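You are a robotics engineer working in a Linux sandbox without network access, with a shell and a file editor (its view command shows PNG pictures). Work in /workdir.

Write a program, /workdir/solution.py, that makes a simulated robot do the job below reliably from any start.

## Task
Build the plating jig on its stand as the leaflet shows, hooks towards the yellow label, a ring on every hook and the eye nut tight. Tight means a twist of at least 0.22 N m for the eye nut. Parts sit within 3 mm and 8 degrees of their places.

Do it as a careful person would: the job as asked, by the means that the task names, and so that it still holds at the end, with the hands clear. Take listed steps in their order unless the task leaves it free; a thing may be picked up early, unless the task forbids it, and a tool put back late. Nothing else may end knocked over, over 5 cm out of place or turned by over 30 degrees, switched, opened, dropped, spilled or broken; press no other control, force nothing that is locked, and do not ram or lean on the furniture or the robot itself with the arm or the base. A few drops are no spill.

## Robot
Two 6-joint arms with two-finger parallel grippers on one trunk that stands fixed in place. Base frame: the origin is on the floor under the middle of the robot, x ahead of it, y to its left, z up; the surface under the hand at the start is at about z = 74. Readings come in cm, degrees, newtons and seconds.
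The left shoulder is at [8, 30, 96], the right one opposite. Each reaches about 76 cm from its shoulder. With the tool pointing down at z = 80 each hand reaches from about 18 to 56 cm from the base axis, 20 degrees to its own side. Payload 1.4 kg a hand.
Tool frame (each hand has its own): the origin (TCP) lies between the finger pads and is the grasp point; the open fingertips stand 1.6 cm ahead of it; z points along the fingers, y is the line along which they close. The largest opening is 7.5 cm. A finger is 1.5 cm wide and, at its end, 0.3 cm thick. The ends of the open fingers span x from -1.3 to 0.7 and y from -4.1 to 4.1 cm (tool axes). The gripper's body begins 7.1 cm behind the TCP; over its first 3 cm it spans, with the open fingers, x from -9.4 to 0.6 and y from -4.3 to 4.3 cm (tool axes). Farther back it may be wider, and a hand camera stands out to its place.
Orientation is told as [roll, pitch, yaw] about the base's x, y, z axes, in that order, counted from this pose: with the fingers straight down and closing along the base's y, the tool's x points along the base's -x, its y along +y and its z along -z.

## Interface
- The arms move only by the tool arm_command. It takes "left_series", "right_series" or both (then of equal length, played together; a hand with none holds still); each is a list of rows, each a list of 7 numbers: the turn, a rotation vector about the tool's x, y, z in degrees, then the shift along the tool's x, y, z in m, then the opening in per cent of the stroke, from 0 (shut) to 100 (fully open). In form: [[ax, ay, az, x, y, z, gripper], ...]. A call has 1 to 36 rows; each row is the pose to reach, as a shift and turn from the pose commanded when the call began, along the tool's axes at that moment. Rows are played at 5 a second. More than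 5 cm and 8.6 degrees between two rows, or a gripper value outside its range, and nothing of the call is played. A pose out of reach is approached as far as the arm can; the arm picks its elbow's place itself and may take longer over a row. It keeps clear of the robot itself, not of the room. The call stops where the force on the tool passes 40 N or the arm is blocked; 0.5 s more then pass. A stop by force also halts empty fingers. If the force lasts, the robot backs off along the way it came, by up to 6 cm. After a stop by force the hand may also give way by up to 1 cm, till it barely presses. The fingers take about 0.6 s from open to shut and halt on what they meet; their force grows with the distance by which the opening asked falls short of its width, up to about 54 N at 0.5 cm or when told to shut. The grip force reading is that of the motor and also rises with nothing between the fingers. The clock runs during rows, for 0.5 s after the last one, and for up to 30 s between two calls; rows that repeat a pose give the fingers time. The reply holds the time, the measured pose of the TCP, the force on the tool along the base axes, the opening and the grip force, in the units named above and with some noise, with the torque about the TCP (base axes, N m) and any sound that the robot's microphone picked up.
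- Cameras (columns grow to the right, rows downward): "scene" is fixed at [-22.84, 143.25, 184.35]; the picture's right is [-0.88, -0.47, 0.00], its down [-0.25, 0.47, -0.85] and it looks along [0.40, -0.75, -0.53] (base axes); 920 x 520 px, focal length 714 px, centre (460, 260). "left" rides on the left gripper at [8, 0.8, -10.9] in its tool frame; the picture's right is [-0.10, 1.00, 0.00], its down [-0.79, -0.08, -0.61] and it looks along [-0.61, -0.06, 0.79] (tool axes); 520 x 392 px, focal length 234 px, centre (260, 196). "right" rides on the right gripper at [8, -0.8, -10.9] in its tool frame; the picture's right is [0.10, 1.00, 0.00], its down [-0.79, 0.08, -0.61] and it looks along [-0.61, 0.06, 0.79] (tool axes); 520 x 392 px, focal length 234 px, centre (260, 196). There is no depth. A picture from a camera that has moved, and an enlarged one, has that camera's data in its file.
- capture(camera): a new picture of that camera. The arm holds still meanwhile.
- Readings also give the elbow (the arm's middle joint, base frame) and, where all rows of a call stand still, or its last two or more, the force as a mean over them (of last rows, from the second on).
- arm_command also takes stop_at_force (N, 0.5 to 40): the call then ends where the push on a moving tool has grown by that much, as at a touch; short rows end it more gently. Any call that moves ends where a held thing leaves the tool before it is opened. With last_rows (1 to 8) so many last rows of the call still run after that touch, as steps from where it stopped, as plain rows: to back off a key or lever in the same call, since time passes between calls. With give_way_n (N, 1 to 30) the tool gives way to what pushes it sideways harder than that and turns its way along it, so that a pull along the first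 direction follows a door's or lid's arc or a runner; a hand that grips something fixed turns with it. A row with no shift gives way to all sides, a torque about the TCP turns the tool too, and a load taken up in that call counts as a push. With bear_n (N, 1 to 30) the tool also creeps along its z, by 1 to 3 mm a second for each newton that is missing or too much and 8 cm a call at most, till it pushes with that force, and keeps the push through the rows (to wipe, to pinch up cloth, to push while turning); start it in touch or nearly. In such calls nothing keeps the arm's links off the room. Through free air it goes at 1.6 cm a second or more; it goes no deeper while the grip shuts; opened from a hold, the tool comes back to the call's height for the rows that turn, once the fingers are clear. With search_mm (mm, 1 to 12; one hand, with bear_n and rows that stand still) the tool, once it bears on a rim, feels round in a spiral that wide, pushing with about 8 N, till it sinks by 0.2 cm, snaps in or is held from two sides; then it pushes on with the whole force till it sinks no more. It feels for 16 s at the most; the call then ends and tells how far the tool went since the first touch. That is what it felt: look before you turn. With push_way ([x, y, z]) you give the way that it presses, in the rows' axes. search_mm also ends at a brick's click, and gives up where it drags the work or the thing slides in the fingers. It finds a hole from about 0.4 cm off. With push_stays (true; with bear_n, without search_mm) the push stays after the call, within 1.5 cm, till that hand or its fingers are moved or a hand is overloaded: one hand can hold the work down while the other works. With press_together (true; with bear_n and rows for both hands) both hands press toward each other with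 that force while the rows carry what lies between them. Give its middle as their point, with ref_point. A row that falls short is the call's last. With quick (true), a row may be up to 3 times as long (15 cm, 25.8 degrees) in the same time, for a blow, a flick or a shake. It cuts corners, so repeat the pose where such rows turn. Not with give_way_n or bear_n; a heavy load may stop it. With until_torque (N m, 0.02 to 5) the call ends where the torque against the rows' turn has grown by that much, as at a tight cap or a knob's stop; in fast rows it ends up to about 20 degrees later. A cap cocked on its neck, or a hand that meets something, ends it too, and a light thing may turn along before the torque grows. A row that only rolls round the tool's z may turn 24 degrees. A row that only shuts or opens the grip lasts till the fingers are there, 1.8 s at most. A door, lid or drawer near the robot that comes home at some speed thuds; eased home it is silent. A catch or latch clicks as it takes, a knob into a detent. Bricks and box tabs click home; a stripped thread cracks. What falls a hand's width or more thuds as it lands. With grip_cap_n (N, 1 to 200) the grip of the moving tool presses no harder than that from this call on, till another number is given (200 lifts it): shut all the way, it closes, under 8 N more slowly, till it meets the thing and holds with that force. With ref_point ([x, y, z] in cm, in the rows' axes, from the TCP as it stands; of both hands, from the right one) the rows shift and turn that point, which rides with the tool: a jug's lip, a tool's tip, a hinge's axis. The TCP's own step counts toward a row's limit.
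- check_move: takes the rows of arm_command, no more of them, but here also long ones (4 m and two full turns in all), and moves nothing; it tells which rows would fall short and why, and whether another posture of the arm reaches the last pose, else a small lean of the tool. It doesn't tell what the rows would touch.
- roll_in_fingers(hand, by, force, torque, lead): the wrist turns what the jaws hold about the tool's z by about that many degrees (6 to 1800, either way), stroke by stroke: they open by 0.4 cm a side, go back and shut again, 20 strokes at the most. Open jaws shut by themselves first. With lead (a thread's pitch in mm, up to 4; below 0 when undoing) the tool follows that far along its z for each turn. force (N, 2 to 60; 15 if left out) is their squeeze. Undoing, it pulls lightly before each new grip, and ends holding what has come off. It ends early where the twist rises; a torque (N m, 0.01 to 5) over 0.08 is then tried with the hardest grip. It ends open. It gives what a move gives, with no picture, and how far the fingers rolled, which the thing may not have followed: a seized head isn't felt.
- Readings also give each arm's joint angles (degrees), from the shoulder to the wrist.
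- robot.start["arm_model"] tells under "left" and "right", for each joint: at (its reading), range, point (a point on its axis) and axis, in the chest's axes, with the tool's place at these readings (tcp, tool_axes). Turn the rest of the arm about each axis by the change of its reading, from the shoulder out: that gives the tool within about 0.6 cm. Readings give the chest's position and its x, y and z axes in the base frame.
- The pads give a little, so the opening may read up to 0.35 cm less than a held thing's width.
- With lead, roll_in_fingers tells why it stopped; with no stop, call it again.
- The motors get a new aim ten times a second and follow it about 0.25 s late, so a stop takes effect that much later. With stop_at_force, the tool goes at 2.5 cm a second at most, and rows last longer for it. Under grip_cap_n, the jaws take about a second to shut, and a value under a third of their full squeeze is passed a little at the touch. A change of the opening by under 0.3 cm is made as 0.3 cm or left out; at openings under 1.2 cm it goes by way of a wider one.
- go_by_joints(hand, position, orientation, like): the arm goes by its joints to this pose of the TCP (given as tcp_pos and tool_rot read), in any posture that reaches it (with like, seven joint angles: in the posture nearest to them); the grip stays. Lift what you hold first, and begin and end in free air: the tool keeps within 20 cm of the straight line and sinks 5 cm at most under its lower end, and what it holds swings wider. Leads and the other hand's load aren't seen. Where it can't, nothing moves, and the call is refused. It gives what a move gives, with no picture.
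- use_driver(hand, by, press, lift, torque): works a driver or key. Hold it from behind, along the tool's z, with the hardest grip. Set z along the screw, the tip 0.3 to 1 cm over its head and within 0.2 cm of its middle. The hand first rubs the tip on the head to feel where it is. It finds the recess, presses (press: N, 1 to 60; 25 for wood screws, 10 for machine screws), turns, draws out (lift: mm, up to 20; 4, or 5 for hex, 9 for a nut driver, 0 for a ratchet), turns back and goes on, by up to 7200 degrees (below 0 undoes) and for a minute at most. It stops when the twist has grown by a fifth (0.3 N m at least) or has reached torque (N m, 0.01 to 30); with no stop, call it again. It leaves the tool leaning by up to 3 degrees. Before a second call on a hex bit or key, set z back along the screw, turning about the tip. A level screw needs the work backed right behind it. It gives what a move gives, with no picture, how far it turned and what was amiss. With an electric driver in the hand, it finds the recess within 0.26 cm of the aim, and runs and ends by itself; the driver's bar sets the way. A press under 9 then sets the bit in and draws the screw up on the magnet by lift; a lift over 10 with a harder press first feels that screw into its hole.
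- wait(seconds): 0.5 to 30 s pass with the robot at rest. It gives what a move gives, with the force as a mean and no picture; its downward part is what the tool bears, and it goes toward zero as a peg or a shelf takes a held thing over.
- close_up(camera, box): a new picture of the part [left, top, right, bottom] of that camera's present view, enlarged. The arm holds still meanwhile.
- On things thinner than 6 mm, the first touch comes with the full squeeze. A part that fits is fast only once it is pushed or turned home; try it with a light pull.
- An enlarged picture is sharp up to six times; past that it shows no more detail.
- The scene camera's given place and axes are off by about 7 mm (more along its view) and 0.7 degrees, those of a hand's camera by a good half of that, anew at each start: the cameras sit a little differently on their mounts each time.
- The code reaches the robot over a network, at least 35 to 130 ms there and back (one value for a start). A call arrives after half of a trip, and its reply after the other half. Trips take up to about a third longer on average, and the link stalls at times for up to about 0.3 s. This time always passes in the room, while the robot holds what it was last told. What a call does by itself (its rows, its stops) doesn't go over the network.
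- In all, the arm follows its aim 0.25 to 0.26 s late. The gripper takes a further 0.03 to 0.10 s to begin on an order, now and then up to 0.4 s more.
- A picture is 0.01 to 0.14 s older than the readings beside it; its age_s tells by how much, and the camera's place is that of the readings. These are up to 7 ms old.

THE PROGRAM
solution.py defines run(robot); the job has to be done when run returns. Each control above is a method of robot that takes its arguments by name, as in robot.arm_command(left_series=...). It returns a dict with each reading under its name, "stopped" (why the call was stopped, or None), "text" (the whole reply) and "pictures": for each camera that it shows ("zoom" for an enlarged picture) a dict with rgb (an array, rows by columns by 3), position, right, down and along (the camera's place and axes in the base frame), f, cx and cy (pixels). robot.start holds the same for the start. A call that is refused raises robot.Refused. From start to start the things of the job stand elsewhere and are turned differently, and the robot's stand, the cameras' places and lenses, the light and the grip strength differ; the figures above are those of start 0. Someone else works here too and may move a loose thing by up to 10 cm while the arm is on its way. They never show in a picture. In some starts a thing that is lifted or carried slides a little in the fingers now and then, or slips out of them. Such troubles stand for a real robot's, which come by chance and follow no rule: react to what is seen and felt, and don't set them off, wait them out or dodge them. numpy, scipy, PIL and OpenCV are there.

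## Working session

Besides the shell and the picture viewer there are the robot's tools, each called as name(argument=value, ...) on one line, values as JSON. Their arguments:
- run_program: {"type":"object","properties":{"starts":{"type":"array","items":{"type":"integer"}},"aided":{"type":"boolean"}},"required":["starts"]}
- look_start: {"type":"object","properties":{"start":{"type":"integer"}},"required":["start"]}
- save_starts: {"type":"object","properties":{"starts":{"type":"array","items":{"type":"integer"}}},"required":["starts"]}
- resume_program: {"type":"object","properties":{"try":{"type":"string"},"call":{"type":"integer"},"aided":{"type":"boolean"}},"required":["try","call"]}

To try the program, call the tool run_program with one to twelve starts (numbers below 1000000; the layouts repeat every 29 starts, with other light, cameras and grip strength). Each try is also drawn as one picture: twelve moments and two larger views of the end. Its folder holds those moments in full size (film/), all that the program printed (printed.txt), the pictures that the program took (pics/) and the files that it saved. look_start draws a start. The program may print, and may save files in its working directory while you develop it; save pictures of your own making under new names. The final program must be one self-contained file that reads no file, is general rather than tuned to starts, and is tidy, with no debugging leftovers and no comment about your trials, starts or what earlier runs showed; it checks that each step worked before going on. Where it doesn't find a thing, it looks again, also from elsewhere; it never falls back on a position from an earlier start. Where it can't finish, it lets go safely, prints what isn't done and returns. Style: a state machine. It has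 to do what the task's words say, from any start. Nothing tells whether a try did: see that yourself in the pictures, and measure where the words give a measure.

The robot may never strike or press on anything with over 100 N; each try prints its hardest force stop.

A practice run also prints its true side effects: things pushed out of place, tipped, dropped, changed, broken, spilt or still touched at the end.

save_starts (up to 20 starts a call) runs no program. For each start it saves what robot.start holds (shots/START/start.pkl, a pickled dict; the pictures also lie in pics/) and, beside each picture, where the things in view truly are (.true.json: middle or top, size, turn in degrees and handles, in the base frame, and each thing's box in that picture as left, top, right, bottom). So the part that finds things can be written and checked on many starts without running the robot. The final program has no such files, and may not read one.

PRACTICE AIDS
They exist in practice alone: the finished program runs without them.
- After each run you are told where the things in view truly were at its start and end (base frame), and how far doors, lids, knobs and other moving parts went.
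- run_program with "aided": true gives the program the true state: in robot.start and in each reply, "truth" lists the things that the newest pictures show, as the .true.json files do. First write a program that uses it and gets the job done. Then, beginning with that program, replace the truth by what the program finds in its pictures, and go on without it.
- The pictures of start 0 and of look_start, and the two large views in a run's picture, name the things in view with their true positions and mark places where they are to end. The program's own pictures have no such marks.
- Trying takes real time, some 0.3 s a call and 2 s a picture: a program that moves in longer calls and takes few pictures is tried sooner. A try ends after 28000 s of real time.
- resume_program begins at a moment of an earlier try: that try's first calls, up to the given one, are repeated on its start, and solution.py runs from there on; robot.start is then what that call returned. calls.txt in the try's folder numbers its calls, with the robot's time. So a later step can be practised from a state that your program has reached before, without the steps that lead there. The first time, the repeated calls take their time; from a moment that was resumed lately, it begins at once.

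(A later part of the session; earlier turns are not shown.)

run_program(starts=[118,119,120,121,122,123,124,125,126,127,128,129])

```text
start 118: the program ran to its end; ended at 232 s after 129 calls; force stops 0; side effects: none; picture: runs/021_start118/film.png
truly, at the start (base frame, cm): spacer tube middle [23.2, -1.0, 77.0], turned 88.0 degrees; hook bar middle [67.4, 42.9, 74.8], turned 78.0 degrees; large ring middle [36.4, -3.7, 77.4], turned -90.0 degrees; large ring middle [40.2, -3.7, 77.4], turned -90.0 degrees; large ring middle [44.4, -3.7, 77.4], turned -90.0 degrees; large ring middle [49.0, -3.7, 77.4], turned -90.0 degrees; spacer tube middle [34.1, 30.1, 77.0], turned -38.0 degrees; hook bar middle [40.5, 49.0, 74.8], turned 95.0 degrees; triangle ring middle [36.2, -11.5, 77.1], turned -90.0 degrees; triangle ring middle [40.4, -11.5, 77.1], turned -90.0 degrees; triangle ring middle [44.6, -11.5, 77.1], turned -90.0 degrees; triangle ring middle [48.8, -11.5, 77.1], turned -90.0 degrees; spacer tube middle [45.2, 4.5, 77.0], turned 48.0 degrees; hook bar middle [49.2, 42.5, 74.8], turned -86.0 degrees; small ring middle [36.0, -19.3, 76.7], turned -90.0 degrees; small ring middle [40.2, -19.3, 76.7], turned -90.0 degrees
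truly, at the end (base frame, cm): spacer tube middle [23.2, -1.0, 77.0], turned 88.0 degrees; hook bar middle [67.4, 42.9, 74.8], turned 78.0 degrees; large ring middle [47.0, 6.5, 80.1], turned -92.0 degrees; large ring middle [47.0, 30.5, 80.2], turned 87.0 degrees; large ring middle [44.4, -3.7, 77.4], turned -90.0 degrees; large ring middle [49.0, -3.7, 77.4], turned -90.0 degrees; spacer tube middle [34.1, 30.1, 77.0], turned -38.0 degrees; hook bar middle [40.5, 49.0, 74.8], turned 95.0 degrees; triangle ring middle [36.2, -11.5, 77.1], turned -90.0 degrees; triangle ring middle [40.4, -11.5, 77.1], turned -90.0 degrees; triangle ring middle [44.6, -11.5, 77.1], turned -90.0 degrees; triangle ring middle [48.8, -11.5, 77.1], turned -90.0 degrees; spacer tube middle [49.5, 18.4, 78.6], turned 108.0 degrees; hook bar middle [48.4, 18.5, 82.4], turned -91.0 degrees; small ring middle [36.0, -19.3, 76.7], turned -90.0 degrees; small ring middle [40.2, -19.3, 76.7], turned -90.0 degrees
OUT OF TIME

start 119: the program ran to its end; ended at 230 s after 142 calls; force stops 0; side effects: rack big3 is still touched; picture: runs/021_start119/film.png
truly, at the start (base frame, cm): spacer tube middle [38.9, -3.3, 77.0], turned -166.0 degrees; hook bar middle [31.2, 43.8, 74.8], turned 73.0 degrees; large ring middle [41.4, -13.7, 77.4], turned -90.0 degrees; large ring middle [45.2, -13.7, 77.4], turned -90.0 degrees; large ring middle [49.4, -13.7, 77.4], turned -90.0 degrees; spacer tube middle [38.1, 12.9, 77.0], turned 155.0 degrees; hook bar middle [43.7, 49.4, 74.8], turned -90.0 degrees; triangle ring middle [41.2, -21.5, 77.1], turned -90.0 degrees; triangle ring middle [45.4, -21.5, 77.1], turned -90.0 degrees; triangle ring middle [49.6, -21.5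, 77.1], turned -90.0 degrees; triangle ring middle [53.8, -21.5, 77.1], turned -90.0 degrees; spacer tube middle [33.4, -17.4, 77.0], turned 158.0 degrees; hook bar middle [61.6, 27.5, 74.8], turned -35.0 degrees; small ring middle [41.0, -29.3, 76.7], turned -90.0 degrees; small ring middle [45.2, -29.3, 76.7], turned -90.0 degrees; small ring middle [49.4, -29.3, 76.7], turned -90.0 degrees
truly, at the end (base frame, cm): spacer tube middle [38.9, -3.3, 77.0], turned -166.0 degrees; hook bar middle [31.2, 43.8, 74.8], turned 73.0 degrees; large ring middle [41.4, -13.7, 77.4], turned -90.0 degrees; large ring middle [51.9, -3.5, 80.2], turned -92.0 degrees; large ring middle [53.9, -13.7, 80.1], turned -92.0 degrees; spacer tube middle [38.1, 12.9, 77.0], turned 155.0 degrees; hook bar middle [53.4, 8.5, 82.4], turned -91.0 degrees; triangle ring middle [41.2, -21.5, 77.1], turned -90.0 degrees; triangle ring middle [45.4, -21.5, 77.1], turned -90.0 degrees; triangle ring middle [49.6, -21.5, 77.1], turned -90.0 degrees; triangle ring middle [53.8, -21.5, 77.1], turned -90.0 degrees; spacer tube middle [54.5, 8.4, 78.6], turned 163.0 degrees; hook bar middle [61.6, 27.5, 74.8], turned -35.0 degrees; copper washer middle [31.6, 26.1, 74.2], turned 121.0 degrees; eye nut middle [40.7, 3.6, 76.6], turned -150.0 degrees; leaflet middle [77.3, -16.1, 87.3], turned -93.0 degrees
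[193s] bring: the arm did not get there: stopped in row 10 (left hand): the arm was blocked; the commanded pose is now the measured one
OUT OF TIME

start 120: the program ran to its end; ended at 231 s after 171 calls; force stops 0; side effects: rack big2 is still touched; picture: runs/021_start120/film.png
truly, at the start (base frame, cm): spacer tube middle [33.2, 16.4, 77.0], turned 15.0 degrees; hook bar middle [32.6, 34.6, 74.8], turned -93.0 degrees; large ring middle [41.4, -13.7, 77.4], turned -90.0 degrees; large ring middle [45.2, -13.7, 77.4], turned -90.0 degrees; large ring middle [49.4, -13.7, 77.4], turned -90.0 degrees; large ring middle [54.0, -13.7, 77.4], turned -90.0 degrees; spacer tube middle [27.0, -16.4, 77.0], turned -108.0 degrees; hook bar middle [42.5, 45.7, 74.8], turned 101.0 degrees; triangle ring middle [41.2, -21.5, 77.1], turned -90.0 degrees; triangle ring middle [45.4, -21.5, 77.1], turned -90.0 degrees; triangle ring middle [49.6, -21.5, 77.1], turned -90.0 degrees; triangle ring middle [53.8, -21.5, 77.1], turned -90.0 degrees; hook bar middle [61.8, 27.4, 74.8], turned 108.0 degrees; small ring middle [41.0, -29.3, 76.7], turned -90.0 degrees; small ring middle [45.2, -29.3, 76.7], turned -90.0 degrees; small ring middle [49.4, -29.3, 76.7], turned -90.0 degrees
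truly, at the end (base frame, cm): spacer tube middle [33.2, 16.4, 77.0], turned 15.0 degrees; hook bar middle [53.4, 8.5, 82.4], turned -92.0 degrees; large ring middle [41.4, -13.7, 77.4], turned -90.0 degrees; large ring middle [45.2, -13.7, 77.4], turned -90.0 degrees; large ring middle [51.3, -3.4, 80.1], turned -92.0 degrees; large ring middle [54.0, -13.7, 77.4], turned -90.0 degrees; spacer tube middle [54.4, 8.5, 78.6], turned -31.0 degrees; hook bar middle [42.5, 45.7, 74.8], turned 101.0 degrees; triangle ring middle [41.2, -21.5, 77.1], turned -90.0 degrees; triangle ring middle [45.4, -21.5, 77.1], turned -90.0 degrees; triangle ring middle [49.6, -21.5, 77.1], turned -90.0 degrees; triangle ring middle [53.8, -21.5, 77.1], turned -90.0 degrees; spacer tube middle [33.1, 0.9, 77.0], turned -20.0 degrees; hook bar middle [61.8, 27.4, 74.8], turned 108.0 degrees; small ring middle [41.0, -29.3, 76.7], turned -90.0 degrees; small ring middle [45.2, -29.3, 76.7], turned -90.0 degrees
OUT OF TIME

start 121: the program ran to its end; ended at 234 s after 148 calls; force stops 0; side effects: rack big0 is still touched; picture: runs/021_start121/film.png
truly, at the start (base frame, cm): spacer tube middle [28.2, 13.8, 77.0], turned -115.0 degrees; hook bar middle [30.4, 58.4, 74.8], turned 86.0 degrees; large ring middle [36.4, 1.3, 77.4], turned -90.0 degrees; large ring middle [40.2, 1.3, 77.4], turned -90.0 degrees; large ring middle [44.4, 1.3, 77.4], turned -90.0 degrees; large ring middle [49.0, 1.3, 77.4], turned -90.0 degrees; spacer tube middle [58.5, 14.6, 77.0], turned -152.0 degrees; hook bar middle [42.7, 55.5, 74.8], turned -94.0 degrees; triangle ring middle [36.2, -6.5, 77.1], turned -90.0 degrees; triangle ring middle [40.4, -6.5, 77.1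], turned -90.0 degrees; triangle ring middle [44.6, -6.5, 77.1], turned -90.0 degrees; triangle ring middle [48.8, -6.5, 77.1], turned -90.0 degrees; spacer tube middle [57.0, 22.1, 77.0], turned -47.0 degrees; hook bar middle [70.6, 48.7, 74.8], turned 67.0 degrees; small ring middle [36.0, -14.3, 76.7], turned -90.0 degrees; small ring middle [40.2, -14.3, 76.7], turned -90.0 degrees
truly, at the end (base frame, cm): spacer tube middle [28.2, 13.8, 77.0], turned -115.0 degrees; hook bar middle [30.4, 58.4, 74.8], turned 86.0 degrees; large ring middle [44.6, 11.7, 83.0], turned -92.0 degrees; large ring middle [40.2, 1.3, 77.4], turned -90.0 degrees; large ring middle [44.4, 1.3, 77.4], turned -90.0 degrees; large ring middle [49.0, 1.3, 77.4], turned -90.0 degrees; spacer tube middle [49.5, 23.5, 78.6], turned -159.0 degrees; hook bar middle [48.4, 23.5, 82.4], turned -91.0 degrees; spacer tube middle [57.7, 41.2, 77.0], turned -148.0 degrees; hook bar middle [70.6, 48.7, 74.8], turned 67.0 degrees; small ring middle [48.6, -14.3, 76.7], turned -90.0 degrees; copper washer middle [30.8, 20.4, 74.2], turned 117.0 degrees; eye nut middle [34.4, 25.9, 76.6], turned 93.0 degrees; leaflet middle [73.7, 8.1, 87.3], turned -90.0 degrees
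OUT OF TIME

start 122: the program ran to its end; ended at 233 s after 135 calls; force stops 0; side effects: rack big0 is still touched; picture: runs/021_start122/film.png
truly, at the start (base frame, cm): spacer tube middle [48.5, 26.7, 77.0], turned 66.0 degrees; hook bar middle [30.0, 37.5, 74.8], turned 90.0 degrees; large ring middle [41.4, -13.7, 77.4], turned -90.0 degrees; large ring middle [45.2, -13.7, 77.4], turned -90.0 degrees; large ring middle [49.4, -13.7, 77.4], turned -90.0 degrees; large ring middle [54.0, -13.7, 77.4], turned -90.0 degrees; spacer tube middle [36.5, 1.3, 77.0], turned -128.0 degrees; hook bar middle [38.4, 31.6, 74.8], turned -93.0 degrees; triangle ring middle [41.2, -21.5, 77.1], turned -90.0 degrees; triangle ring middle [45.4, -21.5, 77.1], turned -90.0 degrees; triangle ring middle [49.6, -21.5, 77.1], turned -90.0 degrees; triangle ring middle [53.8, -21.5, 77.1], turned -90.0 degrees; spacer tube middle [44.4, 7.3, 77.0], turned 148.0 degrees; hook bar middle [67.1, 35.7, 74.8], turned 27.0 degrees; small ring middle [41.0, -29.3, 76.7], turned -90.0 degrees; small ring middle [45.2, -29.3, 76.7], turned -90.0 degrees
truly, at the end (base frame, cm): spacer tube middle [48.5, 26.7, 77.0], turned 66.0 degrees; hook bar middle [30.0, 37.5, 74.8], turned 90.0 degrees; large ring middle [50.2, 20.9, 82.9], turned -90.0 degrees; large ring middle [45.2, -13.7, 77.4], turned -90.0 degrees; large ring middle [51.4, -3.4, 80.1], turned -91.0 degrees; large ring middle [54.0, -13.7, 77.4], turned -90.0 degrees; spacer tube middle [54.5, 8.5, 78.6], turned -111.0 degrees; hook bar middle [53.3, 8.6, 82.4], turned -91.0 degrees; triangle ring middle [41.2, -21.5, 77.1], turned -90.0 degrees; triangle ring middle [45.4, -21.5,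 77.1], turned -90.0 degrees; triangle ring middle [49.6, -21.5, 77.1], turned -90.0 degrees; spacer tube middle [44.4, 7.3, 77.0], turned 148.0 degrees; hook bar middle [56.2, 39.2, 74.8], turned 27.0 degrees; small ring middle [41.0, -29.3, 76.7], turned -90.0 degrees; small ring middle [49.4, -29.3, 76.7], turned -90.0 degrees; copper washer middle [60.9, -27.6, 74.2], turned -139.0 degrees
OUT OF TIME

start 123: the program ran to its end; ended at 230 s after 133 calls; force stops 0; side effects: none; picture: runs/021_start123/film.png
truly, at the start (base frame, cm): spacer tube middle [35.3, 10.6, 77.0], turned 54.0 degrees; hook bar middle [38.4, 41.5, 74.8], turned -89.0 degrees; large ring middle [41.4, -8.7, 77.4], turned -90.0 degrees; large ring middle [45.2, -8.7, 77.4], turned -90.0 degrees; large ring middle [49.4, -8.7, 77.4], turned -90.0 degrees; large ring middle [54.0, -8.7, 77.4], turned -90.0 degrees; spacer tube middle [51.2, 27.2, 77.0], turned -81.0 degrees; hook bar middle [48.0, 43.6, 74.8], turned -83.0 degrees; triangle ring middle [41.2, -16.5, 77.1], turned -90.0 degrees; triangle ring middle [45.4, -16.5, 77.1], turned -90.0 degrees; triangle ring middle [49.6, -16.5, 77.1], turned -90.0 degrees; triangle ring middle [53.8, -16.5, 77.1], turned -90.0 degrees; spacer tube middle [30.9, 38.6, 77.0], turned 176.0 degrees; hook bar middle [60.7, 44.5, 74.8], turned 82.0 degrees; small ring middle [41.0, -24.3, 76.7], turned -90.0 degrees; small ring middle [45.2, -24.3, 76.7], turned -90.0 degrees
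truly, at the end (base frame, cm): spacer tube middle [35.3, 10.6, 77.0], turned 54.0 degrees; hook bar middle [38.4, 41.5, 74.8], turned -89.0 degrees; large ring middle [52.2, 25.5, 80.2], turned -90.0 degrees; large ring middle [52.0, 1.5, 80.1], turned -90.0 degrees; large ring middle [49.4, -8.7, 77.4], turned -90.0 degrees; large ring middle [54.0, -8.7, 77.4], turned -90.0 degrees; spacer tube middle [54.5, 13.5, 78.6], turned -78.0 degrees; hook bar middle [53.4, 13.5, 82.4], turned -91.0 degrees; triangle ring middle [41.2, -16.5, 77.1], turned -90.0 degrees; triangle ring middle [45.4, -16.5, 77.1], turned -90.0 degrees; triangle ring middle [49.6, -16.5, 77.1], turned -90.0 degrees; triangle ring middle [53.8, -16.5, 77.1], turned -90.0 degrees; spacer tube middle [30.9, 38.6, 77.0], turned 176.0 degrees; hook bar middle [60.7, 44.5, 74.8], turned 82.0 degrees; small ring middle [41.0, -24.3, 76.7], turned -90.0 degrees; small ring middle [45.2, -24.3, 76.7], turned -90.0 degrees
OUT OF TIME

start 124: the program ran to its end; ended at 231 s after 133 calls; force stops 2, the hardest at 40 N; side effects: none; picture: runs/021_start124/film.png
truly, at the start (base frame, cm): spacer tube middle [55.2, 8.5, 77.0], turned 57.0 degrees; hook bar middle [36.2, 44.3, 74.8], turned 107.0 degrees; large ring middle [41.4, -3.7, 77.4], turned -90.0 degrees; large ring middle [45.2, -3.7, 77.4], turned -90.0 degrees; large ring middle [49.4, -3.7, 77.4], turned -90.0 degrees; large ring middle [54.0, -3.7, 77.4], turned -90.0 degrees; spacer tube middle [40.1, 2.0, 77.0], turned 121.0 degrees; hook bar middle [56.5, 53.1, 74.8], turned 45.0 degrees; triangle ring middle [41.2, -11.5, 77.1], turned -90.0 degrees; triangle ring middle [45.4, -11.5, 77.1],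 turned -90.0 degrees; triangle ring middle [49.6, -11.5, 77.1], turned -90.0 degrees; triangle ring middle [53.8, -11.5, 77.1], turned -90.0 degrees; spacer tube middle [35.2, 18.3, 77.0], turned -73.0 degrees; hook bar middle [65.4, 33.9, 74.8], turned -11.0 degrees; small ring middle [41.0, -19.3, 76.7], turned -90.0 degrees; small ring middle [45.2, -19.3, 76.7], turned -90.0 degrees
truly, at the end (base frame, cm): spacer tube middle [54.4, 18.5, 78.6], turned 78.0 degrees; hook bar middle [53.4, 18.5, 82.4], turned -91.0 degrees; large ring middle [45.2, -3.7, 77.4], turned -90.0 degrees; large ring middle [49.4, -3.7, 77.4], turned -90.0 degrees; large ring middle [54.0, -3.7, 77.4], turned -90.0 degrees; spacer tube middle [40.1, 2.0, 77.0], turned 121.0 degrees; hook bar middle [56.5, 53.1, 74.8], turned 45.0 degrees; triangle ring middle [41.2, -11.5, 77.1], turned -90.0 degrees; triangle ring middle [45.4, -11.5, 77.1], turned -90.0 degrees; triangle ring middle [49.6, -11.5, 77.1], turned -90.0 degrees; triangle ring middle [53.8, -11.5, 77.1], turned -90.0 degrees; spacer tube middle [35.2, 18.3, 77.0], turned -73.0 degrees; hook bar middle [58.9, 39.9, 74.8], turned 38.0 degrees; small ring middle [41.0, -19.3, 76.7], turned -90.0 degrees; small ring middle [45.2, -19.3, 76.7], turned -90.0 degrees; small ring middle [49.4, -19.3, 76.7], turned -90.0 degrees
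[113s] reach: the bar does not show before the hand
OUT OF TIME

start 125: the program ran to its end; ended at 236 s after 129 calls; force stops 0; side effects: none; picture: runs/021_start125/film.png
truly, at the start (base frame, cm): spacer tube middle [41.2, 9.6, 77.0], turned -150.0 degrees; hook bar middle [39.1, 45.7, 74.8], turned -76.0 degrees; large ring middle [36.4, -13.7, 77.4], turned -90.0 degrees; large ring middle [40.2, -13.7, 77.4], turned -90.0 degrees; large ring middle [44.4, -13.7, 77.4], turned -90.0 degrees; large ring middle [49.0, -13.7, 77.4], turned -90.0 degrees; spacer tube middle [40.9, 24.9, 77.0], turned -38.0 degrees; hook bar middle [67.4, 37.4, 74.8], turned -97.0 degrees; triangle ring middle [36.2, -21.5, 77.1], turned -90.0 degrees; triangle ring middle [40.4, -21.5, 77.1], turned -90.0 degrees; triangle ring middle [44.6, -21.5, 77.1], turned -90.0 degrees; triangle ring middle [48.8, -21.5, 77.1], turned -90.0 degrees; spacer tube middle [44.6, -4.7, 77.0], turned -8.0 degrees; hook bar middle [50.9, 32.0, 74.8], turned -94.0 degrees; small ring middle [36.0, -29.3, 76.7], turned -90.0 degrees; small ring middle [40.2, -29.3, 76.7], turned -90.0 degrees
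truly, at the end (base frame, cm): spacer tube middle [41.2, 9.6, 77.0], turned -150.0 degrees; hook bar middle [39.1, 45.7, 74.8], turned -76.0 degrees; large ring middle [47.1, 20.4, 80.1], turned -90.0 degrees; large ring middle [40.2, -13.7, 77.4], turned -90.0 degrees; large ring middle [44.4, -13.7, 77.4], turned -90.0 degrees; large ring middle [47.2, -3.5, 80.2], turned -91.0 degrees; spacer tube middle [40.9, 24.9, 77.0], turned -38.0 degrees; hook bar middle [67.4, 37.4, 74.8], turned -97.0 degrees; triangle ring middle [36.2, -21.5, 77.1], turned -90.0 degrees; triangle ring middle [40.4, -21.5, 77.1], turned -90.0 degrees; triangle ring middle [44.6, -21.5, 77.1], turned -90.0 degrees; triangle ring middle [48.8, -21.5, 77.1], turned -90.0 degrees; spacer tube middle [49.5, 8.4, 78.6], turned 12.0 degrees; hook bar middle [48.4, 8.5, 82.4], turned -90.0 degrees; small ring middle [36.0, -29.3, 76.7], turned -90.0 degrees; small ring middle [40.2, -29.3, 76.7], turned -90.0 degrees
OUT OF TIME

start 126: the program ran to its end; ended at 233 s after 145 calls; force stops 0; side effects: none; picture: runs/021_start126/film.png
truly, at the start (base frame, cm): spacer tube middle [42.6, 1.1, 77.0], turned 115.0 degrees; hook bar middle [34.8, 42.3, 74.8], turned 56.0 degrees; large ring middle [41.4, -8.7, 77.4], turned -90.0 degrees; large ring middle [45.2, -8.7, 77.4], turned -90.0 degrees; large ring middle [49.4, -8.7, 77.4], turned -90.0 degrees; large ring middle [54.0, -8.7, 77.4], turned -90.0 degrees; spacer tube middle [68.2, 21.7, 77.0], turned 58.0 degrees; hook bar middle [49.8, 48.1, 74.8], turned 94.0 degrees; triangle ring middle [41.2, -16.5, 77.1], turned -90.0 degrees; triangle ring middle [45.4, -16.5, 77.1], turned -90.0 degrees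; triangle ring middle [49.6, -16.5, 77.1], turned -90.0 degrees; triangle ring middle [53.8, -16.5, 77.1], turned -90.0 degrees; spacer tube middle [55.7, 24.4, 77.0], turned 60.0 degrees; hook bar middle [61.4, 48.4, 74.8], turned 97.0 degrees; small ring middle [41.0, -24.3, 76.7], turned -90.0 degrees; small ring middle [45.2, -24.3, 76.7], turned -90.0 degrees
truly, at the end (base frame, cm): spacer tube middle [42.6, 1.1, 77.0], turned 115.0 degrees; hook bar middle [53.3, 13.5, 82.4], turned -90.0 degrees; large ring middle [41.4, -8.7, 77.4], turned -90.0 degrees; large ring middle [45.2, -8.7, 77.4], turned -90.0 degrees; large ring middle [49.4, -8.7, 77.4], turned -90.0 degrees; large ring middle [54.0, -8.7, 77.4], turned -90.0 degrees; spacer tube middle [64.7, 30.3, 77.0], turned 48.0 degrees; hook bar middle [49.8, 48.1, 74.8], turned 94.0 degrees; triangle ring middle [41.2, -16.5, 77.1], turned -90.0 degrees; triangle ring middle [45.4, -16.5, 77.1], turned -90.0 degrees; triangle ring middle [49.6, -16.5, 77.1], turned -90.0 degrees; triangle ring middle [53.8, -16.5, 77.1], turned -90.0 degrees; spacer tube middle [54.4, 13.5, 78.6], turned 107.0 degrees; hook bar middle [61.4, 48.4, 74.8], turned 97.0 degrees; copper washer middle [33.2, -21.9, 74.2], turned 43.0 degrees; eye nut middle [65.6, -6.4, 76.6], turned 21.0 degrees
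OUT OF TIME

start 127: the program ran to its end; ended at 231 s after 123 calls; force stops 0; side effects: rack big1 is still touched; picture: runs/021_start127/film.png
truly, at the start (base frame, cm): spacer tube middle [73.0, 22.2, 77.0], turned 0.0 degrees; hook bar middle [29.4, 41.6, 74.8], turned 72.0 degrees; large ring middle [36.4, -8.7, 77.4], turned -90.0 degrees; large ring middle [40.2, -8.7, 77.4], turned -90.0 degrees; large ring middle [44.4, -8.7, 77.4], turned -90.0 degrees; large ring middle [49.0, -8.7, 77.4], turned -90.0 degrees; spacer tube middle [39.3, 14.1, 77.0], turned 78.0 degrees; hook bar middle [41.7, 37.9, 74.8], turned -83.0 degrees; triangle ring middle [36.2, -16.5, 77.1], turned -90.0 degrees; triangle ring middle [40.4, -16.5, 77.1], turned -90.0 degrees; triangle ring middle [44.6, -16.5, 77.1], turned -90.0 degrees; triangle ring middle [48.8, -16.5, 77.1], turned -90.0 degrees; spacer tube middle [26.4, -5.4, 77.0], turned -121.0 degrees; hook bar middle [65.8, 42.1, 74.8], turned 14.0 degrees; small ring middle [36.0, -24.3, 76.7], turned -90.0 degrees; small ring middle [40.2, -24.3, 76.7], turned -90.0 degrees
truly, at the end (base frame, cm): spacer tube middle [49.4, 13.5, 78.6], turned 25.0 degrees; hook bar middle [29.4, 41.6, 74.8], turned 72.0 degrees; large ring middle [36.4, -8.7, 77.4], turned -90.0 degrees; large ring middle [44.7, 17.4, 83.3], turned 81.0 degrees; large ring middle [44.4, -8.7, 77.4], turned -90.0 degrees; large ring middle [49.0, -8.7, 77.4], turned -90.0 degrees; spacer tube middle [39.3, 14.1, 77.0], turned 78.0 degrees; hook bar middle [48.4, 13.6, 82.4], turned -97.0 degrees; triangle ring middle [36.2, -16.5, 77.1], turned -90.0 degrees; triangle ring middle [40.4, -16.5, 77.1],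 turned -90.0 degrees; triangle ring middle [44.6, -16.5, 77.1], turned -90.0 degrees; triangle ring middle [48.8, -16.5, 77.1], turned -90.0 degrees; spacer tube middle [26.4, -5.4, 77.0], turned -121.0 degrees; hook bar middle [65.8, 42.1, 74.8], turned 14.0 degrees; small ring middle [36.0, -24.3, 76.7], turned -90.0 degrees; small ring middle [40.2, -24.3, 76.7], turned -90.0 degrees
[206s] hang: the large ring did not go over its hook
OUT OF TIME

start 128: the program ran to its end; ended at 231 s after 132 calls; force stops 0; side effects: none; picture: runs/021_start128/film.png
truly, at the start (base frame, cm): spacer tube middle [35.0, 10.4, 77.0], turned 158.0 degrees; hook bar middle [38.4, 34.4, 74.8], turned -110.0 degrees; large ring middle [46.4, -18.7, 77.4], turned -90.0 degrees; large ring middle [50.2, -18.7, 77.4], turned -90.0 degrees; large ring middle [54.4, -18.7, 77.4], turned -90.0 degrees; large ring middle [59.0, -18.7, 77.4], turned -90.0 degrees; spacer tube middle [44.7, -9.9, 77.0], turned -166.0 degrees; hook bar middle [50.4, 29.5, 74.8], turned -90.0 degrees; triangle ring middle [46.2, -26.5, 77.1], turned -90.0 degrees; triangle ring middle [50.4, -26.5, 77.1], turned -90.0 degrees; triangle ring middle [54.6, -26.5, 77.1], turned -90.0 degrees; triangle ring middle [58.8, -26.5, 77.1], turned -90.0 degrees; spacer tube middle [52.4, -9.1, 77.0], turned 173.0 degrees; hook bar middle [69.9, 24.0, 74.8], turned -77.0 degrees; small ring middle [46.0, -34.3, 76.7], turned -90.0 degrees; small ring middle [50.2, -34.3, 76.7], turned -90.0 degrees
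truly, at the end (base frame, cm): hook bar middle [38.4, 34.4, 74.8], turned -110.0 degrees; large ring middle [57.0, -8.5, 80.1], turned -92.0 degrees; large ring middle [54.4, -18.7, 77.4], turned -90.0 degrees; large ring middle [59.0, -18.7, 77.4], turned -90.0 degrees; spacer tube middle [44.7, -9.9, 77.0], turned -166.0 degrees; hook bar middle [50.4, 29.5, 74.8], turned -90.0 degrees; triangle ring middle [46.2, -26.5, 77.1], turned -90.0 degrees; triangle ring middle [50.4, -26.5, 77.1], turned -90.0 degrees; triangle ring middle [54.6, -26.5, 77.1], turned -90.0 degrees; triangle ring middle [58.8, -26.5, 77.1], turned -90.0 degrees; spacer tube middle [59.4, 3.5, 78.6], turned -120.0 degrees; hook bar middle [58.4, 3.5, 82.4], turned -91.0 degrees; small ring middle [54.4, -34.3, 76.7], turned -90.0 degrees; small ring middle [58.6, -34.3, 76.7], turned -90.0 degrees; eye nut middle [38.5, -5.6, 76.6], turned 2.0 degrees; leaflet middle [81.8, -16.4, 87.3], turned -93.0 degrees
OUT OF TIME

start 129: the program ran to its end; ended at 233 s after 141 calls; force stops 1, the hardest at 40 N; side effects: rack big3 is still touched; picture: runs/021_start129/film.png
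truly, at the start (base frame, cm): spacer tube middle [30.1, -17.4, 77.0], turned 142.0 degrees; hook bar middle [38.2, 36.4, 74.8], turned 90.0 degrees; large ring middle [41.4, -18.7, 77.4], turned -90.0 degrees; large ring middle [45.2, -18.7, 77.4], turned -90.0 degrees; large ring middle [49.4, -18.7, 77.4], turned -90.0 degrees; large ring middle [54.0, -18.7, 77.4], turned -90.0 degrees; spacer tube middle [66.5, 5.3, 77.0], turned 57.0 degrees; hook bar middle [48.6, 34.6, 74.8], turned -91.0 degrees; triangle ring middle [41.2, -26.5, 77.1], turned -90.0 degrees; triangle ring middle [45.4, -26.5, 77.1], turned -90.0 degrees; triangle ring middle [49.6, -26.5, 77.1], turned -90.0 degrees; triangle ring middle [53.8, -26.5, 77.1], turned -90.0 degrees; hook bar middle [72.7, 22.5, 74.8], turned 166.0 degrees; small ring middle [41.0, -34.3, 76.7], turned -90.0 degrees; small ring middle [45.2, -34.3, 76.7], turned -90.0 degrees; small ring middle [49.4, -34.3, 76.7], turned -90.0 degrees
truly, at the end (base frame, cm): spacer tube middle [30.1, -17.4, 77.0], turned 142.0 degrees; hook bar middle [38.2, 36.4, 74.8], turned 90.0 degrees; large ring middle [52.4, 15.5, 80.2], turned -80.0 degrees; large ring middle [45.2, -18.7, 77.4], turned -90.0 degrees; large ring middle [51.9, -8.6, 80.2], turned -90.0 degrees; large ring middle [48.0, -2.4, 82.3], turned -82.0 degrees; spacer tube middle [54.4, 3.5, 78.6], turned 65.0 degrees; hook bar middle [53.4, 3.5, 82.4], turned -91.0 degrees; triangle ring middle [41.2, -26.5, 77.1], turned -90.0 degrees; triangle ring middle [45.4, -26.5, 77.1], turned -90.0 degrees; triangle ring middle [49.6, -26.5, 77.1], turned -90.0 degrees; spacer tube middle [35.6, 0.4, 77.0], turned -11.0 degrees; hook bar middle [72.7,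 22.5, 74.8], turned 166.0 degrees; small ring middle [41.0, -34.3, 76.7], turned -90.0 degrees; small ring middle [45.2, -34.3, 76.7], turned -90.0 degrees; small ring middle [49.4, -34.3, 76.7], turned -90.0 degrees
OUT OF TIME
```

```bash
cd /workdir; for s in 119 124 129; do echo "=== $s"; grep -n -B9 -A5 "STOPPED" runs/021_start$s/log.txt | cut -c1-190; done
```

```text
=== 119
186-[179s c110]   p47 l f591 rack ok q0.77 n603 s1 [ 0.01  0.14  0.08 -0.14 -0.21  0.01]
187-[179s c110]   p47 l f591 large ring ok q0.78 n86 s0 [-0.02  0.03  0.04 -0.04 -0.24 -0.12]
188-[181s c111]   mv l 5 at [ 44.79 -11.66  79.32] miss [ 0.29 -0.08  0.22] 0.5 F [-3.0, 3.6, 1.8] w 2.44 0.1
189-[183s c112]   mv l 9 at [ 44.8  -11.73  79.34] miss [ 0.31 -0.14  0.24] 0.5 F [-3.4, 4.5, 1.5] w 2.44 0.0
190-[186s c113]   mv l 9 at [ 44.52 -11.62  79.04] miss [ 0.02 -0.03 -0.06] 0.2 F [-2.4, 3.8, 1.0] w 2.44 0.1
191-[188s c114]   grip (0, 4) 0.44 54.9
192-[190s c115]   mv l 6 at [ 44.44 -11.61  82.07] miss [-0.06  0.05  0.01] 0.4 F [1.4, -0.7, -2.2] w 0.44 54.7
193-[190s c116]   p48 l f727 large ring ok q0.70 n43 s1 [ 0.2  -0.03  0.06 -0.82 -2.04  3.35]
194-[190s c116] == bring cpu 17
195:[193s c117] STOPPED stopped in row 10 (left hand): the arm was blocked; the commanded pose is now the measured one
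196-[193s c117]   mv l 16 at [45.45  5.01 82.68] miss [ -3.56 -17.86  -1.33] 18.9 F [-2.4, 0.2, -0.1] w 0.42 54.8
197-[193s c117] !! bring: the arm did not get there: stopped in row 10 (left hand): the arm was blocked; the commanded pose is now the measured one
198-[193s c117] == recover cpu 17
199-[194s c118]   grip (0,) 0.42 55.3
200-[194s c118] == bring cpu 17
=== 124
82-[65s c49]   p28 r f1168 stand ok q0.99 n68 s2 [ 0.05  0.16  0.12  0.22 -0.15 -1.23]
83-[65s c49]   p28 r f1168 tube ok q0.90 n81 s0 [-0.15 -0.24  0.1   0.02 -0.04 -0.43]
84-[68s c50]   mv l 9 at [ 53.49  18.99 104.25] miss [ 0.05  0.1  -0.07] 0.5 F [3.7, -0.6, 2.0] w 2.68 51.9
85-[68s c50] == slide cpu 8
86-[71s c51]   mv l 9 at [ 53.42  18.93 102.  ] miss [0.   0.03 0.1 ] 0.1 F [-0.4, -1.1, 2.5] w 2.68 52.0
87-[72s c52]   mv l 4 at [ 53.43  18.95 100.38] miss [0.04 0.05 0.01] 0.1 F [0.0, -0.9, 1.8] w 2.68 51.7
88-[74s c53]   mv l 7 at [53.36 18.85 95.58] miss [ 0.01 -0.06  0.13] 0.2 F [0.3, -0.6, 2.4] w 2.68 51.9
89-[77s c54]   mv l 7 at [53.34 18.87 90.62] miss [ 0.03 -0.06  0.11] 0.4 F [0.8, 0.9, 2.4] w 2.68 52.0
90-[79s c55]   mv l 7 at [53.31 18.86 85.65] miss [ 0.04 -0.08  0.06] 0.4 F [0.6, 0.6, 2.5] w 2.68 52.1
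91:[80s c56] STOPPED stopped in row 6 (left hand): the force on the tool passed its limit at 40 N (the readings are from after the stop); the commanded pose is now the measured one
92-[80s c56]   mv l 8 at [53.33 18.88 83.12] miss [ 0.1  -0.07  2.45] 0.3 F [1.0, 0.2, -0.9] w 2.68 52.3
93-[81s c57]   grip (0, 1, 10) 2.73 13.0
94:[82s c58] STOPPED stopped in row 3 (left hand): the force on the tool passed its limit at 40 N (the readings are from after the stop); the commanded pose is now the measured one
95-[82s c58]   mv l 15 at [53.31 18.84 81.82] miss [ 0.09 -0.11  1.16] 0.4 F [2.3, -0.9, -2.1] w 2.75 13.2
96-[83s c59]   grip (0, 1, 10) 2.75 12.7
97-[87s c60]   mv l 15 at [53.22 18.84 81.34] miss [-0.   -0.11  0.68] 0.5 F [0.7, -1.6, 2.2] w 2.75 13.2
98-[88s c61]   grip (0, 1, 10) 2.75 13.1
99-[92s c62]   mv l 15 at [53.25 18.87 81.26] miss [ 0.03 -0.09  0.6 ] 0.4 F [4.8, -2.1, -2.2] w 2.73 13.2
=== 129
69-[54s c42]   p24 r f1159 stand ok q0.82 n66 s1 [ 0.21  0.26 -0.15 -0.01 -0.15  0.02]
70-[54s c42]   p24 r f1159 tube ok q1.00 n88 s2 [-0.14 -0.28  0.23 -0.1  -0.13 -0.14]
71-[57s c43]   mv l 9 at [ 54.     4.5  104.24] miss [ 0.08 -0.05 -0.02] 0.3 F [5.2, -1.9, 1.3] w 2.65 51.5
72-[57s c43] == slide cpu 5
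73-[60s c44]   mv l 9 at [ 53.94   4.48 102.07] miss [ 0.02 -0.07  0.22] 0.3 F [4.5, -2.4, 0.7] w 2.65 50.8
74-[61s c45]   mv l 4 at [ 53.89   4.46 100.66] miss [-0.02 -0.09  0.34] 0.5 F [0.0, 1.3, 2.1] w 2.65 50.7
75-[63s c46]   mv l 7 at [53.96  4.52 95.48] miss [ 0.06 -0.03  0.08] 0.3 F [0.8, 0.3, 2.5] w 2.65 50.7
76-[66s c47]   mv l 7 at [53.9   4.48 90.72] miss [ 0.01 -0.08  0.25] 0.2 F [1.1, 0.6, 2.2] w 2.65 51.5
77-[68s c48]   mv l 7 at [53.97  4.51 85.83] miss [ 0.09 -0.05  0.28] 0.4 F [-0.4, -0.1, 1.4] w 2.65 51.3
78:[69s c49] STOPPED stopped in row 5 (left hand): the force on the tool passed its limit at 40 N (the readings are from after the stop); the commanded pose is now the measured one
79-[69s c49]   mv l 8 at [53.99  4.5  84.61] miss [ 0.12 -0.06  3.98] 0.6 F [-2.2, 1.0, 0.7] w 2.65 51.1
80-[70s c50]   grip (0, 1, 10) 2.7 12.6
81-[74s c51]   mv l 15 at [53.85  4.69 80.72] miss [-0.02  0.13  0.09] 0.2 F [-3.7, 0.5, 0.2] w 2.7 13.0
82-[74s c51] == release cpu 5
83-[75s c52]   grip (4.1, 3) 4.11 0.1
```

```bash
cd /workdir; sed -n 58,135p runs/021_start124/log.txt | cut -c1-190; echo; sed -n 50,90p runs/021_start129/log.txt | cut -c1-190
```

```text
[50s c34]   grip (0, 4) 2.68 52.2
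[52s c35]   mv l 6 at [54.29  8.38 82.02] miss [-0.03 -0.04 -0.13] 0.2 F [-0.1, 0.6, -2.8] w 2.68 52.3
[52s c36]   p20 l f555 tube ok q0.97 n117 s1 [-0.15  0.11  0.06  0.05 -0.21 -0.16]
[52s c36] == bring cpu 7
[56s c37]   mv l 15 at [ 53.78  18.2  107.05] miss [ 0.07 -0.05  0.01] 0.3 F [0.4, 0.9, -2.4] w 2.68 52.2
[56s c37] == thread cpu 7
[58s c38]   mv r 9 at [ 43.59   2.66 110.63] miss [ 0.14 -0.02  0.29] 0.6 F [-4.4, -3.8, -4.2] w 7.5 0.1
[58s c39]   p21 l f668 stand ok q0.81 n67 s2 [ 0.26 -0.12  0.39 -0.2  -0.24 -0.05]
[58s c39]   p21 l f668 tube ok q1.00 n77 s0 [-0.04  0.01 -0.01  0.07  0.06  0.01]
[58s c40]   p22 r f1168 stand ok q0.73 n85 s8 [ 3.17  3.42  0.65  0.15 -3.14  2.65]
[58s c40]   p22 r f1168 tube NO q0.00 n52 s0 [0. 0. 0. 0. 0. 0.]
[61s c41]   mv l 5 at [ 54.05  19.2  105.65] miss [-0.1   0.02 -0.17] 0.1 F [3.3, -1.2, 0.6] w 2.68 52.0
[61s c42]   p23 l f595 stand ok q0.81 n58 s4 [ 0.3  -0.15  0.14  0.   -0.14 -0.44]
[61s c42]   p23 l f595 tube ok q0.97 n96 s0 [-0.02  0.01 -0.   -0.03  0.23  0.03]
[61s c43]   p24 r f1159 stand ok q0.77 n64 s1 [ 0.9   1.34  0.5   0.69 -0.51 -0.19]
[61s c43]   p24 r f1159 tube ok q1.00 n51 s10 [-0.12 -0.87  2.63  2.7  -1.4  -0.59]
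[63s c44]   mv l 5 at [ 53.69  18.9  105.16] miss [0.03 0.04 0.04] 0.2 F [4.0, -2.7, 1.2] w 2.68 51.7
[63s c45]   p25 l f599 stand NO q0.45 n66 s4 [ 0.03  0.18 -0.35  0.06  0.09 -3.18]
[63s c45]   p25 l f599 tube ok q0.98 n100 s4 [-0.13 -0.04 -0.62 -1.24  0.84 -0.74]
[63s c46]   p26 r f1168 stand ok q1.00 n60 s7 [ 0.51  1.15  0.29  0.13  0.2  -2.71]
[63s c46]   p26 r f1168 tube ok q0.93 n84 s0 [-0.15 -0.27  0.13  0.02  0.05 -0.08]
[65s c47]   mv l 5 at [ 53.95  19.52 105.86] miss [ 0.01 -0.08  0.13] 0.3 F [-0.7, -0.2, -2.4] w 2.68 51.8
[65s c48]   p27 l f581 stand ok q0.91 n68 s5 [-0.07 -0.77  0.39 -0.21 -0.2  -2.52]
[65s c48]   p27 l f581 tube ok q1.00 n88 s0 [-0.09  0.02  0.01  0.02 -0.07  0.27]
[65s c49]   p28 r f1168 stand ok q0.99 n68 s2 [ 0.05  0.16  0.12  0.22 -0.15 -1.23]
[65s c49]   p28 r f1168 tube ok q0.90 n81 s0 [-0.15 -0.24  0.1   0.02 -0.04 -0.43]
[68s c50]   mv l 9 at [ 53.49  18.99 104.25] miss [ 0.05  0.1  -0.07] 0.5 F [3.7, -0.6, 2.0] w 2.68 51.9
[68s c50] == slide cpu 8
[71s c51]   mv l 9 at [ 53.42  18.93 102.  ] miss [0.   0.03 0.1 ] 0.1 F [-0.4, -1.1, 2.5] w 2.68 52.0
[72s c52]   mv l 4 at [ 53.43  18.95 100.38] miss [0.04 0.05 0.01] 0.1 F [0.0, -0.9, 1.8] w 2.68 51.7
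[74s c53]   mv l 7 at [53.36 18.85 95.58] miss [ 0.01 -0.06  0.13] 0.2 F [0.3, -0.6, 2.4] w 2.68 51.9
[77s c54]   mv l 7 at [53.34 18.87 90.62] miss [ 0.03 -0.06  0.11] 0.4 F [0.8, 0.9, 2.4] w 2.68 52.0
[79s c55]   mv l 7 at [53.31 18.86 85.65] miss [ 0.04 -0.08  0.06] 0.4 F [0.6, 0.6, 2.5] w 2.68 52.1
[80s c56] STOPPED stopped in row 6 (left hand): the force on the tool passed its limit at 40 N (the readings are from after the stop); the commanded pose is now the measured one
[80s c56]   mv l 8 at [53.33 18.88 83.12] miss [ 0.1  -0.07  2.45] 0.3 F [1.0, 0.2, -0.9] w 2.68 52.3
[81s c57]   grip (0, 1, 10) 2.73 13.0
[82s c58] STOPPED stopped in row 3 (left hand): the force on the tool passed its limit at 40 N (the readings are from after the stop); the commanded pose is now the measured one
[82s c58]   mv l 15 at [53.31 18.84 81.82] miss [ 0.09 -0.11  1.16] 0.4 F [2.3, -0.9, -2.1] w 2.75 13.2
[83s c59]   grip (0, 1, 10) 2.75 12.7
[87s c60]   mv l 15 at [53.22 18.84 81.34] miss [-0.   -0.11  0.68] 0.5 F [0.7, -1.6, 2.2] w 2.75 13.2
[88s c61]   grip (0, 1, 10) 2.75 13.1
[92s c62]   mv l 15 at [53.25 18.87 81.26] miss [ 0.03 -0.09  0.6 ] 0.4 F [4.8, -2.1, -2.2] w 2.73 13.2
[92s c63]   grip (0, 1, 10) 2.73 12.9
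[96s c64]   mv l 15 at [53.17 18.9  80.94] miss [-0.06 -0.05  0.27] 0.2 F [4.0, -2.3, 2.8] w 2.73 13.3
[96s c64] == release cpu 8
[98s c65]   grip (4.1, 3) 4.14 0.0
[100s c66]   mv l 8 at [49.98 19.86 83.71] miss [0.09 0.05 0.67] 0.3 F [3.3, -1.3, -2.0] w 4.14 0.0
[100s c66] == check cpu 8
[100s c67]   p29 l f520 stand ok q0.81 n125 s7 [ 0.22 -0.21  0.16 -0.66 -0.27  2.3 ]
[100s c67]   p29 l f520 tube ok q0.97 n105 s1 [ 0.12 -0.05  0.08  0.47  0.26  0.21]
[100s c67] == choose cpu 8
[100s c67]   plan left bar [65.46 35.09 74.  ] z [ 0.69 -0.14 -0.71] cost 0.00 w 2.8 to [56.26 42.53 74.  ]
[100s c67] == reach cpu 16
[113s c69]   mv l 13 at [62.15 35.87 78.89] miss [0.08 0.08 0.13] 0.3 F [-5.4, -0.7, 0.7] w 4.84 0.0
[113s c70]   p30 l f339 bar NO q0.34 n135 s14 [ 5.14 -4.59  0.88 -1.36 -1.84  1.18]
[113s c70] !! reach: the bar does not show before the hand
[113s c70] == recover cpu 17
[113s c70] == choose cpu 17
[113s c70] == search cpu 17
[118s c72]   mv r 19 at [ 18.34 -37.71 104.68] miss [0.03 0.05 0.02] 0.3 F [0.7, 0.3, 1.3] w 7.5 0.1
[121s c73]   mv l 8 at [52.66 36.66 89.97] miss [ 0.15 -0.01  0.3 ] 0.4 F [-0.7, 0.2, -2.7] w 4.84 0.0
[121s c74]   p31 l f234 stand ok q0.86 n125 s10 [ 0.09  0.01 -0.31 -0.25 -0.47  1.19]
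[121s c74]   p31 l f234 bar NO q0.00 n0 s0 [0. 0. 0. 0. 0. 0.]
[121s c74]   p31 l f234 bar ok q1.00 n42 s4 [-0.02  0.16  0.35  0.18  0.35  0.25]
[121s c74]   p31 l f234 tube NO q0.00 n0 s0 [0. 0. 0. 0. 0. 0.]
[121s c74]   p31 l f234 tube NO q0.00 n0 s0 [0. 0. 0. 0. 0. 0.]
[121s c74]   p31 l f234 tube NO q0.94 n31 s4 [ 0.05 -0.06  0.04 -0.43 -1.28  0.34]
[123s c76]   mv l 4 at [47.   34.67 89.23] miss [-0.02 -0.05 -0.12] 0.3 F [5.0, 1.6, 0.3] w 4.84 0.1
[123s c77]   p33 l f234 stand ok q0.83 n161 s8 [ 0.13  0.11  0.12  0.63 -0.41  0.26]
[123s c77]   p33 l f234 bar NO q0.00 n0 s0 [0. 0. 0. 0. 0. 0.]
[123s c77]   p33 l f234 bar ok q0.96 n84 s10 [-0.48 -0.22 -0.13 -0.23  0.11 -0.37]
[123s c77]   p33 l f234 tube NO q0.00 n0 s0 [0. 0. 0. 0. 0. 0.]
[123s c77]   p33 l f234 tube NO q0.00 n0 s0 [0. 0. 0. 0. 0. 0.]
[123s c77]   p33 l f234 tube NO q0.85 n20 s5 [-0.1  -0.05 -0.03 -0.07  0.13 -0.65]
[123s c78]   p34 l f438 bar ok q0.93 n192 s0 [-0.1   0.09  0.04  0.02  0.08 -0.03]
[123s c78] == choose cpu 18
[123s c78]   plan left bar [56.09 32.57 74.  ] z [ 0.69 -0.15 -0.71] cost 0.00 w 2.8 to [57.52 40.96 74.  ]
[123s c78] == reach cpu 26

[38s c29]   p18 l f698 tube ok q1.00 n151 s4 [-0.13  0.29  0.71  0.13 -0.57 -1.68]
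[38s c29] == grasp cpu 5
[40s c30]   mv l 5 at [65.18  7.59 79.85] miss [ 0.02  0.05 -0.01] 0.3 F [-5.0, 2.4, 1.3] w 4.79 0.1
[40s c31]   p19 l f619 tube ok q0.88 n147 s1 [-0.08  0.05  0.01  0.19 -0.14 -3.64]
[42s c32]   mv l 7 at [66.04  6.67 79.14] miss [-0.05 -0.08  0.11] 0.2 F [-6.3, 1.6, 0.8] w 4.79 0.0
[43s c33]   grip (0, 4) 2.65 51.3
[46s c34]   mv l 6 at [65.95  6.63 81.91] miss [-0.09 -0.01 -0.26] 0.2 F [-0.3, 0.4, -2.6] w 2.65 51.3
[46s c35]   p20 l f565 tube ok q0.96 n112 s1 [-0.01  0.02  0.12 -0.22 -0.18  0.03]
[46s c35] == bring cpu 5
[50s c36]   mv l 15 at [ 54.05   4.58 107.41] miss [ 0.05 -0.01  0.35] 0.6 F [0.3, -0.3, -1.6] w 2.65 50.9
[50s c36] == thread cpu 5
[52s c37]   mv r 10 at [ 43.65 -11.4  111.42] miss [ 0.18  0.03 -0.03] 0.3 F [-4.4, -2.4, -3.0] w 7.5 0.0
[52s c38]   p21 l f657 stand ok q0.78 n69 s3 [ 0.6  -0.15  0.24 -0.11 -0.36  0.14]
[52s c38]   p21 l f657 tube ok q1.00 n66 s0 [ 0.01 -0.   -0.    0.13  0.15  0.  ]
[52s c39]   p22 r f1168 stand ok q0.85 n82 s5 [ 0.57 -0.12  0.88 -0.13 -0.93 -0.03]
[52s c39]   p22 r f1168 tube ok q1.00 n65 s2 [-0.17 -0.43  0.3  -0.34 -0.23 -0.1 ]
[54s c40]   mv l 5 at [ 54.06   4.56 105.76] miss [ 0.09  0.01 -0.09] 0.3 F [0.2, -0.5, 1.2] w 2.65 51.7
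[54s c41]   p23 l f614 stand ok q1.00 n64 s3 [ 0.28 -0.24 -0.17 -0.04 -0.17 -0.07]
[54s c41]   p23 l f614 tube ok q1.00 n93 s0 [-0.04  0.03 -0.    0.07 -0.03 -0.06]
[54s c42]   p24 r f1159 stand ok q0.82 n66 s1 [ 0.21  0.26 -0.15 -0.01 -0.15  0.02]
[54s c42]   p24 r f1159 tube ok q1.00 n88 s2 [-0.14 -0.28  0.23 -0.1  -0.13 -0.14]
[57s c43]   mv l 9 at [ 54.     4.5  104.24] miss [ 0.08 -0.05 -0.02] 0.3 F [5.2, -1.9, 1.3] w 2.65 51.5
[57s c43] == slide cpu 5
[60s c44]   mv l 9 at [ 53.94   4.48 102.07] miss [ 0.02 -0.07  0.22] 0.3 F [4.5, -2.4, 0.7] w 2.65 50.8
[61s c45]   mv l 4 at [ 53.89   4.46 100.66] miss [-0.02 -0.09  0.34] 0.5 F [0.0, 1.3, 2.1] w 2.65 50.7
[63s c46]   mv l 7 at [53.96  4.52 95.48] miss [ 0.06 -0.03  0.08] 0.3 F [0.8, 0.3, 2.5] w 2.65 50.7
[66s c47]   mv l 7 at [53.9   4.48 90.72] miss [ 0.01 -0.08  0.25] 0.2 F [1.1, 0.6, 2.2] w 2.65 51.5
[68s c48]   mv l 7 at [53.97  4.51 85.83] miss [ 0.09 -0.05  0.28] 0.4 F [-0.4, -0.1, 1.4] w 2.65 51.3
[69s c49] STOPPED stopped in row 5 (left hand): the force on the tool passed its limit at 40 N (the readings are from after the stop); the commanded pose is now the measured one
[69s c49]   mv l 8 at [53.99  4.5  84.61] miss [ 0.12 -0.06  3.98] 0.6 F [-2.2, 1.0, 0.7] w 2.65 51.1
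[70s c50]   grip (0, 1, 10) 2.7 12.6
[74s c51]   mv l 15 at [53.85  4.69 80.72] miss [-0.02  0.13  0.09] 0.2 F [-3.7, 0.5, 0.2] w 2.7 13.0
[74s c51] == release cpu 5
[75s c52]   grip (4.1, 3) 4.11 0.1
[78s c53]   mv l 8 at [51.23  6.55 82.97] miss [ 0.14 -0.09  0.1 ] 0.3 F [4.0, -3.1, -1.8] w 4.11 0.0
[78s c53] == check cpu 5
[78s c54]   p25 l f542 stand ok q0.80 n134 s12 [ 0.02 -0.13  0.07 -0.69  0.14 -1.49]
[78s c54]   p25 l f542 tube ok q0.98 n106 s2 [-0.04  0.06  0.15  0.47 -0.21 -0.06]
[78s c54] == choose cpu 5
[78s c54]   plan left bar [49.35 35.43 74.  ] z [ 0.77 -0.   -0.64] cost 0.20 w 2.8 to [54.57  4.23 81.59]
[78s c54] == reach cpu 6
```

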